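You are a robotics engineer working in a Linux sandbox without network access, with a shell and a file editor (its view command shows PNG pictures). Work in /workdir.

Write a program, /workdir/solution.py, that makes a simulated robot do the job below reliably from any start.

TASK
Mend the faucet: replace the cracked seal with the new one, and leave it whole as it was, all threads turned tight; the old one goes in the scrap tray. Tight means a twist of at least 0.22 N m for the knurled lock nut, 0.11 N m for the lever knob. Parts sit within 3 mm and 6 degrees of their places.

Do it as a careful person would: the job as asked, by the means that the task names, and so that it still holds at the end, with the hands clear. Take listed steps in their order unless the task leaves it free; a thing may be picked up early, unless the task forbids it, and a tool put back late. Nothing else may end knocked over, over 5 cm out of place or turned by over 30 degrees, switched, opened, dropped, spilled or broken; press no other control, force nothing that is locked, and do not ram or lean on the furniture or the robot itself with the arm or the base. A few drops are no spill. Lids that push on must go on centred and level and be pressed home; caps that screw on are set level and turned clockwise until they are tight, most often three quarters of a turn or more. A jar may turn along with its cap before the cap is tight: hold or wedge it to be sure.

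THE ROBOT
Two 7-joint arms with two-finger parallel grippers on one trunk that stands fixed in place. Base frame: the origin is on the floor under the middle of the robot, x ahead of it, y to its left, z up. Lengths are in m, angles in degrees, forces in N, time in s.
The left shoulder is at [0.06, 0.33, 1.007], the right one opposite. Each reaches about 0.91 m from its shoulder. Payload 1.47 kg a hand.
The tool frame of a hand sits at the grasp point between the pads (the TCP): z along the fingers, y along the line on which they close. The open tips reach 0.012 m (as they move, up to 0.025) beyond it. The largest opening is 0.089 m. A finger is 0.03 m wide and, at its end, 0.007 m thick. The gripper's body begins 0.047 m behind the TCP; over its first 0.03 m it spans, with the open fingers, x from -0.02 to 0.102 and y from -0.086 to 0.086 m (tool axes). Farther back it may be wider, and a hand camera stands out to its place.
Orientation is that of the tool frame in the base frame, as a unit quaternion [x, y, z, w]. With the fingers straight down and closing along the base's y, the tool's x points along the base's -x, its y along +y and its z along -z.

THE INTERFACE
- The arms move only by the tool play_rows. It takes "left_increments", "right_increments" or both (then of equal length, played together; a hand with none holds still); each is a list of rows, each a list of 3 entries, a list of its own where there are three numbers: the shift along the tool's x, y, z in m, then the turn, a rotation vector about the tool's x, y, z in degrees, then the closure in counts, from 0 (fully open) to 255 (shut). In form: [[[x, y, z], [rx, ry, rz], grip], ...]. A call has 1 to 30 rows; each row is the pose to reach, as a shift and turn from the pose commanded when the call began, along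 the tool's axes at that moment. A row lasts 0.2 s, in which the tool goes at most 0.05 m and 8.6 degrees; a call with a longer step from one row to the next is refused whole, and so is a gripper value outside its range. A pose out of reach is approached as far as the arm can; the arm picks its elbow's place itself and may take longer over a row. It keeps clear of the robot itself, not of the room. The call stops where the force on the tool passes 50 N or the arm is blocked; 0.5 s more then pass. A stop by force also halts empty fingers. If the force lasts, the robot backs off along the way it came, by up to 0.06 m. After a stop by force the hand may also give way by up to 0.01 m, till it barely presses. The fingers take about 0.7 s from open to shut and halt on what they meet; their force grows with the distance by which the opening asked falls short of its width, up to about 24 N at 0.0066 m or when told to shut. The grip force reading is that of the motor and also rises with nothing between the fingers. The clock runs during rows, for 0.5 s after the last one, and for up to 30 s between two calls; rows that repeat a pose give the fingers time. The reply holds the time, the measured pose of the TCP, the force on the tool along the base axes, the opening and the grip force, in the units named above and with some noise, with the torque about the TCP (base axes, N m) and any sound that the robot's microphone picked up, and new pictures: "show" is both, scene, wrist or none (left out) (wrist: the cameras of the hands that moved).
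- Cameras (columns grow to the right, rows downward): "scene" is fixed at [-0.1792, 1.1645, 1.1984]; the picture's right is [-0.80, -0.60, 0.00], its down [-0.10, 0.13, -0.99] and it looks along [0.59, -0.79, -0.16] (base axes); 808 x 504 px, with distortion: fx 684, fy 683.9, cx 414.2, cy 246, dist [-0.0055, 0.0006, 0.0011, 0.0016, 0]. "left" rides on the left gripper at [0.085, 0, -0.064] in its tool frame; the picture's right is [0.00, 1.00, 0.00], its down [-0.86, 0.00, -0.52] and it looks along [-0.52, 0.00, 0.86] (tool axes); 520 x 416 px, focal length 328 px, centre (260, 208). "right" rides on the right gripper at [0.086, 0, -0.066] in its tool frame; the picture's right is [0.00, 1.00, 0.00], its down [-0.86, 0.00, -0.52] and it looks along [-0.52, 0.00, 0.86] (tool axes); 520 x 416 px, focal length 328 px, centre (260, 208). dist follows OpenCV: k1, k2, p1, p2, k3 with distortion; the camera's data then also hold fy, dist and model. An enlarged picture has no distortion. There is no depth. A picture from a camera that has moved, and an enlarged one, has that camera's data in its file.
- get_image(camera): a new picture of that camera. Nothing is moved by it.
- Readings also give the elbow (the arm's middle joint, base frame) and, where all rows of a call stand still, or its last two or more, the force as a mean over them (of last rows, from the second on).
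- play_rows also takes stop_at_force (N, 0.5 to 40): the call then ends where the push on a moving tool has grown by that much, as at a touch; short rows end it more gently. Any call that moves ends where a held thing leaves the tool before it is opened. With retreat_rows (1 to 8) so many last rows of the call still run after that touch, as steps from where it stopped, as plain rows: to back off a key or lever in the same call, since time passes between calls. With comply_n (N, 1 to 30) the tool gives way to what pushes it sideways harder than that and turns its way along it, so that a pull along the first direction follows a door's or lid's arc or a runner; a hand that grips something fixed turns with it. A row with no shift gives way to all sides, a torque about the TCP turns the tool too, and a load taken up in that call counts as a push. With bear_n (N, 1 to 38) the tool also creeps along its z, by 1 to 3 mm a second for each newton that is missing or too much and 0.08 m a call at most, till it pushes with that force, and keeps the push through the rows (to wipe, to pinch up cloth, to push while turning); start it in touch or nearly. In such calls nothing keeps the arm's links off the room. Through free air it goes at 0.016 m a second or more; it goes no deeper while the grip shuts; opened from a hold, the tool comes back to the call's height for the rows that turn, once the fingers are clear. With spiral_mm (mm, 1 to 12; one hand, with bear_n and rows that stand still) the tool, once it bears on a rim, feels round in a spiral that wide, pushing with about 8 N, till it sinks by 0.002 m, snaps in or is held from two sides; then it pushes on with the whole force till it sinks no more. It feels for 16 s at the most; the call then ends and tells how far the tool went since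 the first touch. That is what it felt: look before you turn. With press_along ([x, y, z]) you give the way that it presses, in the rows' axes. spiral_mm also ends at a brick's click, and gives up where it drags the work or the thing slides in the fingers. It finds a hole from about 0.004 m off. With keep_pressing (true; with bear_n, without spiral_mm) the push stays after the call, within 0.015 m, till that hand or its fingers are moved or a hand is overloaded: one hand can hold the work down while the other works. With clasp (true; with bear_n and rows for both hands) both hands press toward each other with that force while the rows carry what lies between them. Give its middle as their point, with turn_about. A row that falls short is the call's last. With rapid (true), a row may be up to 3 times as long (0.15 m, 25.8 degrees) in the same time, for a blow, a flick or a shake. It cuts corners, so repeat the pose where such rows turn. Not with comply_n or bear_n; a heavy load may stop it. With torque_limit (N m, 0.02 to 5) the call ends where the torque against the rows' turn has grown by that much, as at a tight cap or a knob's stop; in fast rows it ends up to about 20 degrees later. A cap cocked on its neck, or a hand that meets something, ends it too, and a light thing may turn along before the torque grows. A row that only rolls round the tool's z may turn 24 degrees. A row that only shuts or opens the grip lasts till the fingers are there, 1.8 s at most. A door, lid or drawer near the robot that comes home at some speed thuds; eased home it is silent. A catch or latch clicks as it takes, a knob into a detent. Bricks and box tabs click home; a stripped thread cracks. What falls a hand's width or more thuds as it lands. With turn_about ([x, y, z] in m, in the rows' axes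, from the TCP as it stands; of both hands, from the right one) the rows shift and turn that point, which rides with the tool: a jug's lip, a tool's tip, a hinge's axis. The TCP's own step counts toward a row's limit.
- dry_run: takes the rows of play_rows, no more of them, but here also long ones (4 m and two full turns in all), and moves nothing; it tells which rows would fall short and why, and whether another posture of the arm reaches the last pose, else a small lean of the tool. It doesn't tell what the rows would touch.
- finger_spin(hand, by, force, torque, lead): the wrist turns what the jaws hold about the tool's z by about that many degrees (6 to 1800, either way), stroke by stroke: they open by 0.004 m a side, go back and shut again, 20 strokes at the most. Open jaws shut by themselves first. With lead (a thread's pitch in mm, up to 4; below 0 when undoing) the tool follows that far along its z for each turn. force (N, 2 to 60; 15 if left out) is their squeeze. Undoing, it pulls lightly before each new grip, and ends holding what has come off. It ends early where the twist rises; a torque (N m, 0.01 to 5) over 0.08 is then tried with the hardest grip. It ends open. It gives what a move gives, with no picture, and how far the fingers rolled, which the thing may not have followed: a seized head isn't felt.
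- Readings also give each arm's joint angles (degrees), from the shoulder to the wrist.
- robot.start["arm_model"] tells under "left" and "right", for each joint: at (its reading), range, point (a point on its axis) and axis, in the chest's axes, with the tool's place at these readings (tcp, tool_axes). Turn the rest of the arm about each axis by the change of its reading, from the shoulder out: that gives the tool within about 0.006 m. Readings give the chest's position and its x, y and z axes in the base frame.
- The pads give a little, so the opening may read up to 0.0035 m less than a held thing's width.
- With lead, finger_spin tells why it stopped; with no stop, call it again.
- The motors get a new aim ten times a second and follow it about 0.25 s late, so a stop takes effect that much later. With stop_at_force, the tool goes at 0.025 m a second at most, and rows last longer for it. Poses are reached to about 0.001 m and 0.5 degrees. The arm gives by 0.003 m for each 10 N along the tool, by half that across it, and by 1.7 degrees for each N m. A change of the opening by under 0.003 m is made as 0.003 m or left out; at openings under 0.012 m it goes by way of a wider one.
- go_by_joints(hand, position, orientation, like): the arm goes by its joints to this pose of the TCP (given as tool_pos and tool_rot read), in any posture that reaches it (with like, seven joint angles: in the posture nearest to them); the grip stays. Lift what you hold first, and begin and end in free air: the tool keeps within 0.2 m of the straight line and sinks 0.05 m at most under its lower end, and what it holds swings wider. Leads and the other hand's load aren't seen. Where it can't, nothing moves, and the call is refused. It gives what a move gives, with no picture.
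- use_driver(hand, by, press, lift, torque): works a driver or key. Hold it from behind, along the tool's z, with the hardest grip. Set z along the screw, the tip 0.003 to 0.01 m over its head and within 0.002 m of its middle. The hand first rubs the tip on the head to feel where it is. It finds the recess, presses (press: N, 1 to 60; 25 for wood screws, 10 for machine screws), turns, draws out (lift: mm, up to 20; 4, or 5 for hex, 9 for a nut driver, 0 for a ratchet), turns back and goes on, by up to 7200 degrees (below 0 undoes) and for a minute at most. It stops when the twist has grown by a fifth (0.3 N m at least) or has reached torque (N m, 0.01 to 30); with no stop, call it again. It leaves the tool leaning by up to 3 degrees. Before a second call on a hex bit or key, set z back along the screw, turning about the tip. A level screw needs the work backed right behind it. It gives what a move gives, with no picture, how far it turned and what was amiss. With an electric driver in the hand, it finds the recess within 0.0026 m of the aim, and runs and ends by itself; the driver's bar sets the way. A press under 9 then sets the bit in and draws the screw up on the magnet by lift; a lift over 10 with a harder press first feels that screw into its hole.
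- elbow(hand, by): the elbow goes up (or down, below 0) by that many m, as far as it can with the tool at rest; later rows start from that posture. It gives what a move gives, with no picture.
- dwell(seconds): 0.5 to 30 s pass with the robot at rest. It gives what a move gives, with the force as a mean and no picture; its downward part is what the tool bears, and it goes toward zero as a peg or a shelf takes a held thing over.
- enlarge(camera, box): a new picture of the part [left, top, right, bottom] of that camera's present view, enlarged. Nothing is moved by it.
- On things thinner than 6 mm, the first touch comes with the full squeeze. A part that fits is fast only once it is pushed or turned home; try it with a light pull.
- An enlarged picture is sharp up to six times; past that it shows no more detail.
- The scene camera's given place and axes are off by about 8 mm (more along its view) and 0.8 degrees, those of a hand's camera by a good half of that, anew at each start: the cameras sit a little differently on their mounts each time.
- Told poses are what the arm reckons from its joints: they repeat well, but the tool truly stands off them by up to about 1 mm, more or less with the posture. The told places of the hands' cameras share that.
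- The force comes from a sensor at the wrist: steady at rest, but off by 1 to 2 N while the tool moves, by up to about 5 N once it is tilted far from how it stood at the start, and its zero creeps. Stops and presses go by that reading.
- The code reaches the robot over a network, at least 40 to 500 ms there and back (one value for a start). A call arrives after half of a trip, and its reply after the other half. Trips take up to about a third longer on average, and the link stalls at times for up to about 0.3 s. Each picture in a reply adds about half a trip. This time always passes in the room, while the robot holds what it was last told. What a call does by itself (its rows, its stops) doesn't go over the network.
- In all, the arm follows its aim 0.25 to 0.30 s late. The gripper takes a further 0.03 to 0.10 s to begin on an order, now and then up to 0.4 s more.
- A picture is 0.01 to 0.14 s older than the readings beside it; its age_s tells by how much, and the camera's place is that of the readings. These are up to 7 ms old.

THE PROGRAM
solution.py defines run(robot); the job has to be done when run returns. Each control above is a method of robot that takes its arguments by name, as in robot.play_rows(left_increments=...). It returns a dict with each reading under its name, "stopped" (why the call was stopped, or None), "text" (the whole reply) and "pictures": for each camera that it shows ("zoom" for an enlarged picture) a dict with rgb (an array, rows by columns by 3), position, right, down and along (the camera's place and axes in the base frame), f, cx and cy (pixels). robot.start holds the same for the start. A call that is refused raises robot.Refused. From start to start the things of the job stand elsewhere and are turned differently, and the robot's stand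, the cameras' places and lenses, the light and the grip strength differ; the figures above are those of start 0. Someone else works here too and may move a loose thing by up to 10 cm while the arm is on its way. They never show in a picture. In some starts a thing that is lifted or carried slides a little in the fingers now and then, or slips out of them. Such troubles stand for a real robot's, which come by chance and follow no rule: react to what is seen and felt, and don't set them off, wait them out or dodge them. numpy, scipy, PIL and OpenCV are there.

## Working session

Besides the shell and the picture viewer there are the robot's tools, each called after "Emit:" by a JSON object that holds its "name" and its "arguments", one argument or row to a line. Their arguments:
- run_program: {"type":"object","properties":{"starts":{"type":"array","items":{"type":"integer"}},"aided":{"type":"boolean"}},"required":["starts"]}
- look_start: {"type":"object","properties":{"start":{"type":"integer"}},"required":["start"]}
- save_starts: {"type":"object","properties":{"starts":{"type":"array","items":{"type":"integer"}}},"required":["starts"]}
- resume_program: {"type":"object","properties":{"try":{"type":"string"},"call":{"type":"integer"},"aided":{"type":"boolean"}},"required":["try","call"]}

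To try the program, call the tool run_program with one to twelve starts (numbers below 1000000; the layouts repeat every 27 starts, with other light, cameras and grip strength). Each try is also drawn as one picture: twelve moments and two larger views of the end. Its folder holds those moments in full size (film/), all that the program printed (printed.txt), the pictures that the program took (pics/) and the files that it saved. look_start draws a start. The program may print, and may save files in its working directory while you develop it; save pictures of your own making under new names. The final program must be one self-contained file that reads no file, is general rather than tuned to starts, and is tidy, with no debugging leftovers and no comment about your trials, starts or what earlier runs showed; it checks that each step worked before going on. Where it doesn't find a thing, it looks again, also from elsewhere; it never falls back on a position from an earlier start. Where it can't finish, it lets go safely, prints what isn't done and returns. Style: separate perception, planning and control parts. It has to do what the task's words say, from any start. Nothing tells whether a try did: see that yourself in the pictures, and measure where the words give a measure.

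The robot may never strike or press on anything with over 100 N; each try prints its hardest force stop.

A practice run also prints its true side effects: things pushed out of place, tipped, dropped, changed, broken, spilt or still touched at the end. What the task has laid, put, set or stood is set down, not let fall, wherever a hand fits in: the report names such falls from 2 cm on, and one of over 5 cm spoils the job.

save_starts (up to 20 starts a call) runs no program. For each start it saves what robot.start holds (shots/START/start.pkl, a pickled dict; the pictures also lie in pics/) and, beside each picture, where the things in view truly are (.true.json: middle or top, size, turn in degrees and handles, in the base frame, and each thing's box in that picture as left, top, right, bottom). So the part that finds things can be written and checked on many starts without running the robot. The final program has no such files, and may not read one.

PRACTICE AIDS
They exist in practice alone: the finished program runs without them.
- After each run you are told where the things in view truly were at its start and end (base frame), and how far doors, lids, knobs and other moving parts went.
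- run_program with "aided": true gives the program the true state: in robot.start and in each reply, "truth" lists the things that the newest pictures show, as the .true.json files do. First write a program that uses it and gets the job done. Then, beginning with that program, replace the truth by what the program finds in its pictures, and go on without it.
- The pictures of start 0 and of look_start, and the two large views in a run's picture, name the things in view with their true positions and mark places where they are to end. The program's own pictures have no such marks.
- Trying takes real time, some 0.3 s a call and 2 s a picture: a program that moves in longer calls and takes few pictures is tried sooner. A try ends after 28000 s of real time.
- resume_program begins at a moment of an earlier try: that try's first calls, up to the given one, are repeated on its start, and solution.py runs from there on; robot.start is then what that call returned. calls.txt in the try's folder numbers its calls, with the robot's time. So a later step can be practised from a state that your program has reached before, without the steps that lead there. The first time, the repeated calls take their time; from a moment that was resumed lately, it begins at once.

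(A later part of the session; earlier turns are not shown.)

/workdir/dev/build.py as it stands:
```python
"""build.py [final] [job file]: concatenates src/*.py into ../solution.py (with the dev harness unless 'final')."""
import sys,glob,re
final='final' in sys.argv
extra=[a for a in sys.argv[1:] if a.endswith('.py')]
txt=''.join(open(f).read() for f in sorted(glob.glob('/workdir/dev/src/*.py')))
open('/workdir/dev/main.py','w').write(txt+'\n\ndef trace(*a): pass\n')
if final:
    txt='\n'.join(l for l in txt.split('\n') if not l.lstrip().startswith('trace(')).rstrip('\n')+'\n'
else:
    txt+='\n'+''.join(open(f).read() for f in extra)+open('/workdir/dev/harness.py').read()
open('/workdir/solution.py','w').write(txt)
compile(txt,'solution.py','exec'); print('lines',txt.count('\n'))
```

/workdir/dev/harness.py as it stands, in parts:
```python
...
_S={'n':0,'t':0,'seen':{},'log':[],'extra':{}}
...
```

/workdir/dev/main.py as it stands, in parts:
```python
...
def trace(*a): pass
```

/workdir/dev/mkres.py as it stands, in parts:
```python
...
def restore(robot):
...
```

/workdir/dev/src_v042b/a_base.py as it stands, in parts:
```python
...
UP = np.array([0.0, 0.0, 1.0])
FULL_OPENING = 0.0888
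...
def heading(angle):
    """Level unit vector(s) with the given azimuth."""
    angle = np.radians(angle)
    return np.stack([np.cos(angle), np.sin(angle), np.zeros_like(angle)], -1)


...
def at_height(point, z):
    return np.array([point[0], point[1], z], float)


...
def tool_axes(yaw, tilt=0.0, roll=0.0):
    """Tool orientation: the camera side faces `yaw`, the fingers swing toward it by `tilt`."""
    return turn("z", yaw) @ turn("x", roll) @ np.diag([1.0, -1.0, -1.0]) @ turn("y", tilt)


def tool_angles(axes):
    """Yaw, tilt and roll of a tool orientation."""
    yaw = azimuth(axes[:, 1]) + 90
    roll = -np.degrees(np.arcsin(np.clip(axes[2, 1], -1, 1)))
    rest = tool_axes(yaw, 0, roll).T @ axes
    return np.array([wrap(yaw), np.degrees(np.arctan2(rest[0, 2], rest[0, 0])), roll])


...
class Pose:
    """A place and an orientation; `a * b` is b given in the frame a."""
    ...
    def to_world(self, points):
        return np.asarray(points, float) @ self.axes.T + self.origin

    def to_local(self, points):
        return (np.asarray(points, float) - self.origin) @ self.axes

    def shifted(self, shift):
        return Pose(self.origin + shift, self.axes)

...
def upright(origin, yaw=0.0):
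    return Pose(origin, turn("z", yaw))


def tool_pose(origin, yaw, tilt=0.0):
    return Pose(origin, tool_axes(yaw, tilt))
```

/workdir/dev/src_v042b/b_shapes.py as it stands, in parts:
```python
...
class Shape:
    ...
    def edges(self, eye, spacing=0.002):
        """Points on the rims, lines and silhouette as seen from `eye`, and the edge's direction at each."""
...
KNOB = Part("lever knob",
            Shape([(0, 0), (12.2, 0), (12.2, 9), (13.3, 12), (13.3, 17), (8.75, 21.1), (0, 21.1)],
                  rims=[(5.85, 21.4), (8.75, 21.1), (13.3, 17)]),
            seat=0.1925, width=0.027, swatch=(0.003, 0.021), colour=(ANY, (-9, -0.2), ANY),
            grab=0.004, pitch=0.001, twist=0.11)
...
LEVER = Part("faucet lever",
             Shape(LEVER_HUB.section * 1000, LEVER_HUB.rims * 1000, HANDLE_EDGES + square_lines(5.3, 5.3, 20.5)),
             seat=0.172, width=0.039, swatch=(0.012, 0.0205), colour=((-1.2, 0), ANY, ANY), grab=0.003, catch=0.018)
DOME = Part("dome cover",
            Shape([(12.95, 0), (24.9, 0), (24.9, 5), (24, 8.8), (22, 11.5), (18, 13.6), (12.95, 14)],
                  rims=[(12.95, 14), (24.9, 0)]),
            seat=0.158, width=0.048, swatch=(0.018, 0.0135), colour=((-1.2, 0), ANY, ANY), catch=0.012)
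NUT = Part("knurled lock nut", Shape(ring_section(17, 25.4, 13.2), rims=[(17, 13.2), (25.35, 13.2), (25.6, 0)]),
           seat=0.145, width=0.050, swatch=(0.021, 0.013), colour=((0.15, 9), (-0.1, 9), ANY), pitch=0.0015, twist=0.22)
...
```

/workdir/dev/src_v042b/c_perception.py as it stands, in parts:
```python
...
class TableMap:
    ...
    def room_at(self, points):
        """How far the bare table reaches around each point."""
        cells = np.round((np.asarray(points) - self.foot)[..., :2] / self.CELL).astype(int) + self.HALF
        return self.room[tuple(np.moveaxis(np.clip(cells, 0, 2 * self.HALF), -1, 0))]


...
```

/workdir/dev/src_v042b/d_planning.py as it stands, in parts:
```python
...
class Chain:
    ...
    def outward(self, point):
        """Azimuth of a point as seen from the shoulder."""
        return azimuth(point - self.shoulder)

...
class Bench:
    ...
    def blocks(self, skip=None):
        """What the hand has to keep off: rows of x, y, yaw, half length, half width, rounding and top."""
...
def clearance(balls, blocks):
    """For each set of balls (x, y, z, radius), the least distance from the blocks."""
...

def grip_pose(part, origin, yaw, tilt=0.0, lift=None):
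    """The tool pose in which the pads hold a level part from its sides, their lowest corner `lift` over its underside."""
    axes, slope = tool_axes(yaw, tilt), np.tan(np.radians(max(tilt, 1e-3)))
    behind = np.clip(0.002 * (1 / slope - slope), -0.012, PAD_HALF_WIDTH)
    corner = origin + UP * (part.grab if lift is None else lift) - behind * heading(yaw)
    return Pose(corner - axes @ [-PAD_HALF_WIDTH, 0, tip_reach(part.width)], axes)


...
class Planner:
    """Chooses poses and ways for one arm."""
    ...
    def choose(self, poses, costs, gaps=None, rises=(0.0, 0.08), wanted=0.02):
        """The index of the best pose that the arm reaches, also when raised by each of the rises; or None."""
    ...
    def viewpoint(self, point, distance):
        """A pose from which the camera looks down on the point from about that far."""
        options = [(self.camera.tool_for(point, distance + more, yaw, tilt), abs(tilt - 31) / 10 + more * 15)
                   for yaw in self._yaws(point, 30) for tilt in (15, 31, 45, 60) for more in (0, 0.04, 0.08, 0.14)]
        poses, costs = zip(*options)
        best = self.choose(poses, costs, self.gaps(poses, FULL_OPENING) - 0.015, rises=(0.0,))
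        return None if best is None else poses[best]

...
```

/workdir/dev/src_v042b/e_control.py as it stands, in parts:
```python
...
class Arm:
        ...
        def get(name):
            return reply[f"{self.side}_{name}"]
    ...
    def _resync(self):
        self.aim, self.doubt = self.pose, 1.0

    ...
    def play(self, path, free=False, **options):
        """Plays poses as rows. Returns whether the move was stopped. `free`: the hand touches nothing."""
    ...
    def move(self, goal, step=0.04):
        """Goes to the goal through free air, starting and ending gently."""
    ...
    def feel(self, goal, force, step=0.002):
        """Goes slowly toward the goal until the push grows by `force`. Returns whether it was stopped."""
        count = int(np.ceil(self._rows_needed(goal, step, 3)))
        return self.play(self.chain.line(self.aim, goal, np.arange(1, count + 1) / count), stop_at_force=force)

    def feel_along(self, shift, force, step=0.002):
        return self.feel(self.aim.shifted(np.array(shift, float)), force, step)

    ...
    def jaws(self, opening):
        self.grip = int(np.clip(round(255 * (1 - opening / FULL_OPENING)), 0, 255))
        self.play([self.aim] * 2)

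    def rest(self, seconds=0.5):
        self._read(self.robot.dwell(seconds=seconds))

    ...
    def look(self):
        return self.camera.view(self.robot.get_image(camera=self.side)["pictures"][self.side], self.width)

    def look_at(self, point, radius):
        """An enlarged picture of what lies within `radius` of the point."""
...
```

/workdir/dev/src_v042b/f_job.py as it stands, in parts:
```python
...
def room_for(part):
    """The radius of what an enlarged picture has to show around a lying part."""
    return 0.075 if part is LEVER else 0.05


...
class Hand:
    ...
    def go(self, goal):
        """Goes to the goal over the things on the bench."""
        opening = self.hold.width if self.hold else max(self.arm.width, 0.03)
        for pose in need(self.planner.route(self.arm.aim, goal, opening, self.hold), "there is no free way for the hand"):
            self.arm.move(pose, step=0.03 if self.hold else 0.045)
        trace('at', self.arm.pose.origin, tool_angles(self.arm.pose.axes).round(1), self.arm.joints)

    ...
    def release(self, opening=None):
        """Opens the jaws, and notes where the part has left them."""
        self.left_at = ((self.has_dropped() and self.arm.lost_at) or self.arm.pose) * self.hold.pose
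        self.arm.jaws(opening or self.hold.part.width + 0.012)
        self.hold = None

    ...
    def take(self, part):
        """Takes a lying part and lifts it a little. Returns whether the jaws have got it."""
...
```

```bash
cd /workdir/dev; python3 mkres.py 042_start27 299; cat > exp.py <<'EOF'

def tipping_way(hold, tilt, roll=0, rolls=True):
    part, axes = hold.part, tool_axes(0, tilt, roll)
    points = (Pose(axes=axes) * hold.pose).to_world(part.shape.edges(np.ones(3))[0])
    tool = Pose(-points[points[:, 2].argmin()], axes)
    if not rolls: return [tool]
    pivot = (tool * hold.pose).to_world([0, 0, (part.grab + part.shape.height) / 2]) * [1,0,1]
    radius = np.linalg.norm(pivot)
    angles = np.linspace(np.arctan2(pivot[2], pivot[0]), np.pi - np.arcsin(min(0.9,0.022 / radius)), 24)
    return [tool.shifted(radius * np.array([np.cos(a), 0, np.sin(a)]) - pivot - [0.025 * i / 23, 0, 0]) for i, a in enumerate(angles)]

def tipping(self, hold, way):
    bench = self.bench
    spots = bench.table.points[::6, ::6].reshape(-1, 3)
    reach = np.linalg.norm((spots - self.chain.shoulder)[:, :2], axis=1)
    spots = spots[(bench.table.room_at(spots) > 0.04) & (reach > 0.42) & (reach < 0.66)]
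    frames = [upright(spot, self.chain.outward(spot) + angle) for spot in spots for angle in (-105, -85, -65, -45, 45, 65, 85, 105)]
    strip = np.array([[x, 0, 0] for x in np.arange(way[-1].origin[0] - 0.15, 0.03, 0.02)])
    room = np.array([np.minimum(bench.table.room_at(frame.to_world(strip)), 0.06).mean() for frame in frames])
    gaps = np.min([self.gaps([(frame * tool).shifted(UP*0.012) for frame in frames], hold.width + 0.02, hold.part) for tool in (way[0], way[-1])], axis=0)
    ground = clearance(np.array([np.c_[f.to_world(strip), np.full(len(strip),0.03)] for f in frames]), bench.blocks(hold.part))
    best = self.choose([frame * way[0] for frame in frames], 100 * (0.06 - room)+100*np.maximum(0,0.02-ground), gaps, rises=(0.0, 0.08), wanted=0.012)
    trace('tipping',len(frames),frames[best],room[best],gaps[best],ground[best])
    return [frames[best] * tool for tool in way]

def shots(hand,part,p,yaws=(0,60)):
    arm=hand.arm
    arm.jaws(FULL_OPENING)
    hand.go(hand.planner.viewpoint(p,0.33)); arm.look(); trace('far shot',part.name)
    t=[t for t in _S['log'][-1][2]['truth'] if t['name']==part.name][0]; p=at_height(t['centre'],p[2])
    arm.look_at(p,0.075); trace('far zoom',part.name)
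    for y in yaws:
        hand.go(tool_pose(p+UP*0.08,arm.chain.outward(p)+y)); arm.look_at(p+UP*0.005,room_for(part)); trace('near shot',part.name)
    hand.bench.places[part]=upright(p,t.get('yaw',0))

def run(robot):
    repair, steps = restore(robot); hand, arm, bench = repair.hand, repair.arm, repair.bench
    for part,tilt,rolls in ((NUT,72,True),(DOME,72,True),(KNOB,62,False),(LEVER,70,True)):
        pose=bench.places[part]
        def grasp(part,pose,opening,_g=Planner.grasp):
            if part is LEVER: return grip_pose(part,pose.origin,pose.yaw+180)
            return _g(hand.planner,part,pose,opening)
        hand.planner.grasp=grasp
        _gp=globals()['grip_pose']
        globals()['grip_pose']=lambda part,origin,yaw,tilt=0,lift=None:_gp(part,origin+0.007*heading(yaw),yaw,tilt,lift)
        ok=hand.take(part)
        globals()['grip_pose']=_gp
        if not ok: continue
        way=tipping(hand.planner,hand.hold,tipping_way(hand.hold,tilt,0,rolls))
        hand.go(way[0].shifted(UP*0.06)); arm.move(way[0].shifted(UP*0.012))
        arm.rest(); f0=arm.force
        arm.feel(way[0].shifted(-UP*0.01),2.5); trace('touch',(arm.pose.origin-way[0].origin)*1000,arm.joints); arm.look()
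        if rolls:
            off=arm.aim.origin-way[0].origin
            for a,b in ((1,9),(9,17),(17,24)):
                arm.play([w.shifted(off) for w in way[a:b]],bear_n=14,press_along=(-arm.aim.axes[2]).tolist()); arm._resync()
                off=arm.aim.origin-way[b-1].origin
                trace('drag',off*1000,upright([0,0,0],tool_angles(arm.pose.axes)[0]).to_local(arm.force-f0),arm.width,arm.stop_reason); arm.look()
        hand.release(part.width+0.02); arm.look()
        arm.feel_along(UP*0.08,10,0.005)
        shots(hand,part,at_height(hand.left_at.origin,bench.foot[2]))
EOF
python3 build.py res_state.py exp.py
```

```text
/workdir/runs/042_start27 step set the spout and its top seal on the peg from call 299 grip 57
lines 2175
```

Emit:
{"name": "resume_program", "arguments": {
  "try": "042_start27",
  "call": 299,
  "aided": true
}}

```text
start 27: the program ran to its end; ended at 871 s after 133 calls; force stops 0; side effects: fc spout is still touched; picture: runs/043_start27/film.png
truly, at the start (base frame, m): new seal middle [0.517, 0.151, 0.744], turned -81.0 degrees; swivel spout middle [0.641, 0.338, 0.868], turned -70.0 degrees; blue top seal middle [0.67, 0.26, 0.871], turned -90.0 degrees; glide ring middle [0.67, 0.26, 0.88], turned -90.0 degrees; dome cover middle [0.67, 0.26, 0.905], turned -90.0 degrees; faucet lever middle [0.67, 0.229, 0.923], turned -90.0 degrees; knurled lock nut middle [0.67, 0.26, 0.891], turned -90.0 degrees; lever knob middle [0.67, 0.26, 0.943], turned -90.0 degrees; cracked seal middle [0.67, 0.26, 0.812], turned -90.0 degrees; scrap tray top [0.692, 0.075, 0.743], turned 30.0 degrees
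truly, at the end (base frame, m): new seal middle [0.517, 0.151, 0.744], turned -81.0 degrees; swivel spout middle [0.638, 0.338, 0.866], turned -68.0 degrees; blue top seal middle [0.67, 0.26, 0.872], turned -87.0 degrees; glide ring middle [0.518, 0.492, 0.744], turned -63.0 degrees; dome cover middle [0.548, 0.065, 0.747], turned -22.0 degrees; faucet lever middle [0.708, 0.517, 0.751], turned 15.0 degrees; knurled lock nut middle [0.555, -0.048, 0.746], turned -142.0 degrees; lever knob middle [0.545, 0.377, 0.753], turned -164.0 degrees; cracked seal middle [0.67, 0.26, 0.813], turned -87.0 degrees; scrap tray top [0.692, 0.075, 0.743], turned 30.0 degrees; scrap tray middle [0.692, 0.075, 0.754], turned 30.0 degrees; cabinet floor panel middle [0.605, -0.472, 0.749], turned -90.0 degrees
^^^^^^^^^^^^^^^^^^^^^^^^^^
  File "solution.py", line 2102, in shots
    hand.go(tool_pose(p+UP*0.08,arm.chain.outward(p)+y)); arm.look_at(p+UP*0.005,room_for(part)); trace('near shot',part.name)
    ~~~~~~~^^^^^^^^^^^^^^^^^^^^^^^^^^^^^^^^^^^^^^^^^^^^^
  File "solution.py", line 1277, in go
    self.arm.move(pose, step=0.03 if self.hold else 0.045)
    ~~~~~~~~~~~~~^^^^^^^^^^^^^^^^^^^^^^^^^^^^^^^^^^^^^^^^^
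  File "solution.py", line 1076, in move
    raise Failure(f"the arm was stopped on its way ({self.stop_reason})")
<run_path>.Failure: the arm was stopped on its way (stopped in row 3 (left hand): the arm was blocked (hand on something outside); the commanded pose is now the measured one)

calls 133 pics 29 sim 870.9 real 381 cpu 5
```

```bash
cd /workdir/dev; cut -c1-200 ../runs/043_start27/trace.txt; ls ../runs/043_start27/pics
```

```text
      TRUE new seal [0.517 0.151 0.744] yaw -81.0 tilt 0
      TRUE swivel spout [0.64  0.339 0.866] yaw -69.0 tilt 1
      TRUE blue top seal [0.67  0.26  0.872] yaw -89.0 tilt 1
      TRUE glide ring [0.518 0.492 0.744] yaw -63.0 tilt 0
      TRUE dome cover [0.55  0.043 0.747] yaw -114.0 tilt 0
      TRUE faucet lever [0.708 0.517 0.751] yaw 15.0 tilt 0
      TRUE knurled lock nut [0.502 0.349 0.746] yaw -27.0 tilt 0
      TRUE lever knob [0.502 0.253 0.75 ] yaw -179.0 tilt 0
      TRUE cracked seal [0.67  0.26  0.813] yaw -89.0 tilt 1
[9 646s] at [0.5087 0.3457 0.8253] [-27.8  -0.1   0.3] [ 23.5   9.7 -25.4 132.    6.1  39.3 -34.2]
      TRUE scrap tray [0.692 0.075 0.754] yaw 30.0 tilt 0
[10 646s] lying knurled lock nut <[0.5022 0.3493 0.7407] yaw -27.5 lean 0.0> 0.6666 True [0.5728 0.4799 0.1462]
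[13 653s] table touch -0.1669 True
[16 658s] grip knurled lock nut 0.0499 28.3 [-0.2 -0.5  0. ]
      TRUE knurled lock nut [0.503 0.349 0.747] yaw -27.0 tilt 0
[17 658s] held knurled lock nut [-0.0059  0.0004  0.0243] change [ 0.6799 -0.3767 -0.4618] [-0.   0.1  0. ] 0.6478 world <[0.5028 0.3489 0.74  ] yaw -27.3 lean 0.1>
[18 660s] tipping 1024 <[ 0.6055 -0.0195  0.7407] yaw 12.4 lean 0.0> 0.04418 0.01532 0.01903
[26 679s] at [ 0.5931 -0.0219  0.8382] [12.5 72.1  0.2] [  34.4   37.5   16.7  109.7 -109.2   66.8  142.4]
[30 686s] touch [ 0.4709 -0.7353 -0.9513] [  36.    46.2   15.2  106.3 -113.    68.6  148. ]
      TRUE knurled lock nut [ 0.608 -0.02   0.766] yaw 12.0 tilt 72
[32 689s] drag [ 5.5105  0.6608 -2.4834] [ 1.6935  1.5596 13.1   ] 0.0499 
      TRUE knurled lock nut [ 0.599 -0.021  0.766] yaw 13.0 tilt 82
[34 692s] drag [ 8.9174  0.9059 -2.2761] [ 6.1062  0.2903 13.8   ] 0.0499 
      TRUE knurled lock nut [ 0.589 -0.024  0.765] yaw -169.0 tilt 91
[36 695s] drag [ 7.493   0.3843 -0.3277] [ 5.6988 -0.6117 14.3   ] 0.0499 
      TRUE knurled lock nut [ 0.576 -0.027  0.765] yaw -168.0 tilt 90
[44 710s] at [ 0.5385 -0.0334  0.9671] [10.9 31.  -0.1] [ 19.6  15.6  27.5 106.1 -44.2  50.2  82.2]
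[45 710s] far shot knurled lock nut
[46 710s] far zoom knurled lock nut
[49 718s] at [ 0.5763 -0.0272  0.8203] [-34.8   0.1  -0.1] [  9.8  44.7  33.7  84.6 -27.1  58.9  15.2]
[50 718s] near shot knurled lock nut
[53 725s] at [ 0.5756 -0.0272  0.8203] [25.3  0.  -0. ] [ 17.1  41.8  23.4  85.2 -18.4  56.9  70.5]
[54 725s] near shot knurled lock nut
[59 735s] at [0.556  0.04   0.8246] [-30.4   0.1   0. ] [  1.5  34.1  33.7 100.9 -23.2  52.1  14.9]
[60 735s] lying dome cover <[0.5498 0.0438 0.7407] yaw -30.4 lean 0.0> 0.5774 True [-0.4083 -0.1005 -0.3672]
[63 742s] table touch -0.1057 True
[65 746s] grip dome cover 0.0491 28.5 [-0.1 -0.4  0.2]
      TRUE dome cover [0.55  0.044 0.747] yaw -114.0 tilt 0
[66 746s] held dome cover [-0.0059  0.0004  0.0242] change [ 0.3856 -0.4165 -0.0881] [-0.  0. -0.] 0.7431 world <[0.5499 0.0432 0.7405] yaw -30.4 lean 0.0>
[67 748s] tipping 1024 <[0.5575 0.0765 0.7407] yaw 58.0 lean 0.0> 0.04791 0.01638 0.01507
[69 755s] at [0.5499 0.0651 0.8381] [58.2 72.5 -0.2] [ 51.5  47.2   0.4  90.  -63.8  90.1 140.6]
[72 761s] touch [ 0.4866 -0.1697 -0.3018] [ 50.   54.5   1.8  87.1 -65.1  87.8 144.6]
      TRUE dome cover [0.559 0.077 0.766] yaw -30.0 tilt 71
[74 764s] drag [ 4.0765 -0.3457 -0.0479] [ 2.6088 -0.6436 15.4   ] 0.0491 
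      TRUE dome cover [0.555 0.065 0.766] yaw -29.0 tilt 71
      TRUE knurled lock nut [ 0.574 -0.033  0.766] yaw -104.0 tilt 96
[76 767s] drag [ 2.7612 -2.6898  6.8513] [-0.1685  1.9161 17.1   ] 0.0491 
      TRUE dome cover [0.546 0.051 0.772] yaw -31.0 tilt 72
      TRUE knurled lock nut [ 0.569 -0.041  0.766] yaw -117.0 tilt 111
[78 770s] drag [ 2.1631 -1.5665  9.3735] [ 0.1211  5.1298 15.8   ] 0.0491 
      TRUE dome cover [0.539 0.043 0.772] yaw -30.0 tilt 72
      TRUE knurled lock nut [ 0.566 -0.046  0.766] yaw -118.0 tilt 118
      TRUE dome cover [0.548 0.065 0.747] yaw -22.0 tilt 0
      TRUE knurled lock nut [ 0.555 -0.048  0.746] yaw -142.0 tilt 180
[87 786s] at [0.5113 0.0189 0.9676] [44.8 31.  -0.3] [ 38.3  14.7   8.9 102.5 -36.2  68.2 107.3]
[88 786s] far shot dome cover
[89 786s] far zoom dome cover
[93 796s] at [0.5484 0.0647 0.8215] [-28.2   0.1  -0.1] [ 18.6  26.8  11.  106.8  -6.6  46.9   4.7]
[94 796s] near shot dome cover
[97 804s] at [0.5478 0.0647 0.8212] [31.3  0.   0.1] [ 27.7  26.4   0.9 106.9  -0.7  46.9  60.3]
[98 804s] near shot dome cover
[102 812s] at [0.5089 0.2522 0.8295] [-9.6  0.1  0.1] [  8.9   9.3   0.9 130.5  -0.3  40.1   0.4]
[103 812s] lying lever knob <[0.5015 0.2541 0.7407] yaw -9.9 lean 0.0> 0.448 True [ 0.7277 -1.0754 -0.8986]
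[106 820s] table touch -0.09295 True
[108 823s] grip lever knob 0.0265 27.5 [-0.2 -0.6 -0.1]
      TRUE lever knob [0.502 0.254 0.751] yaw -179.0 tilt 0
[109 823s] held lever knob [-0.0065  0.0003  0.029 ] change [ 0.363  -0.3371 -0.7472] [-0.   0.5 -0. ] 0.5235 world <[0.5018 0.2536 0.7398] yaw -9.5 lean 0.5>
[110 825s] tipping 1024 <[0.5335 0.3885 0.7407] yaw 72.0 lean 0.0> 0.05973 0.01854 0.02988
[114 836s] at [0.5367 0.3706 0.8267] [72.  62.  -0.1] [ 14.2  22.7   4.3 127.4 -76.   67.4 147.4]
[117 841s] touch [ 0.4546 -0.1045  2.5887] [ 15.   31.9   3.4 124.4 -78.9  66.1 153.8]
      TRUE lever knob [0.541 0.382 0.755] yaw -86.0 tilt 62
      TRUE lever knob [0.545 0.377 0.753] yaw -164.0 tilt 83
[125 856s] at [0.559  0.3503 0.9669] [112.3  31.2  -0.2] [  8.   17.8   2.2  96.  -26.8  84.8 129.4]
[126 856s] far shot lever knob
[127 856s] far zoom lever knob
      STOP[133] stopped in row 3 (left hand): the arm was blocked (hand on something outside); the commanded pose is now the measured one
Traceback (most recent call last):
  File "solution.py", line 2173, in run
    try: _run(_Rec(robot))
         ~~~~^^^^^^^^^^^^^
  File "solution.py", line 2130, in run
    shots(hand,part,at_height(hand.left_at.origin,bench.foot[2]))
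    ~~~~~^^^^^^^^^^^^^^^^^^^^^^^^^^^^^^^^^^^^^^^^^^^^^^^^^^^^^^^^
  File "solution.py", line 2102, in shots
    hand.go(tool_pose(p+UP*0.08,arm.chain.outward(p)+y)); arm.look_at(p+UP*0.005,room_for(part)); trace('near shot',part.name)
    ~~~~~~~^^^^^^^^^^^^^^^^^^^^^^^^^^^^^^^^^^^^^^^^^^^^^
  File "solution.py", line 1277, in go
    self.arm.move(pose, step=0.03 if self.hold else 0.045)
    ~~~~~~~~~~~~~^^^^^^^^^^^^^^^^^^^^^^^^^^^^^^^^^^^^^^^^^
  File "solution.py", line 1076, in move
    raise Failure(f"the arm was stopped on its way ({self.stop_reason})")
<run_path>.Failure: the arm was stopped on its way (stopped in row 3 (left hand): the arm was blocked (hand on something outside); the commanded pose is now the measured one)

346_zoom.json
346_zoom.png
357_zoom.json
357_zoom.png
364_zoom.json
364_zoom.png
379_left.json
379_left.png
381_left.json
381_left.png
383_left.json
383_left.png
385_left.json
385_left.png
387_left.json
387_left.png
394_left.json
394_left.png
395_zoom.json
395_zoom.png
399_zoom.json
399_zoom.png
403_zoom.json
403_zoom.png
409_zoom.json
409_zoom.png
416_zoom.json
416_zoom.png
423_left.json
423_left.png
425_left.json
425_left.png
427_left.json
427_left.png
429_left.json
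429_left.png
431_left.json
431_left.png
439_left.json
439_left.png
440_zoom.json
440_zoom.png
445_zoom.json
445_zoom.png
449_zoom.json
449_zoom.png
454_zoom.json
454_zoom.png
460_zoom.json
460_zoom.png
470_left.json
470_left.png
472_left.json
472_left.png
478_left.json
478_left.png
479_zoom.json
479_zoom.png
```

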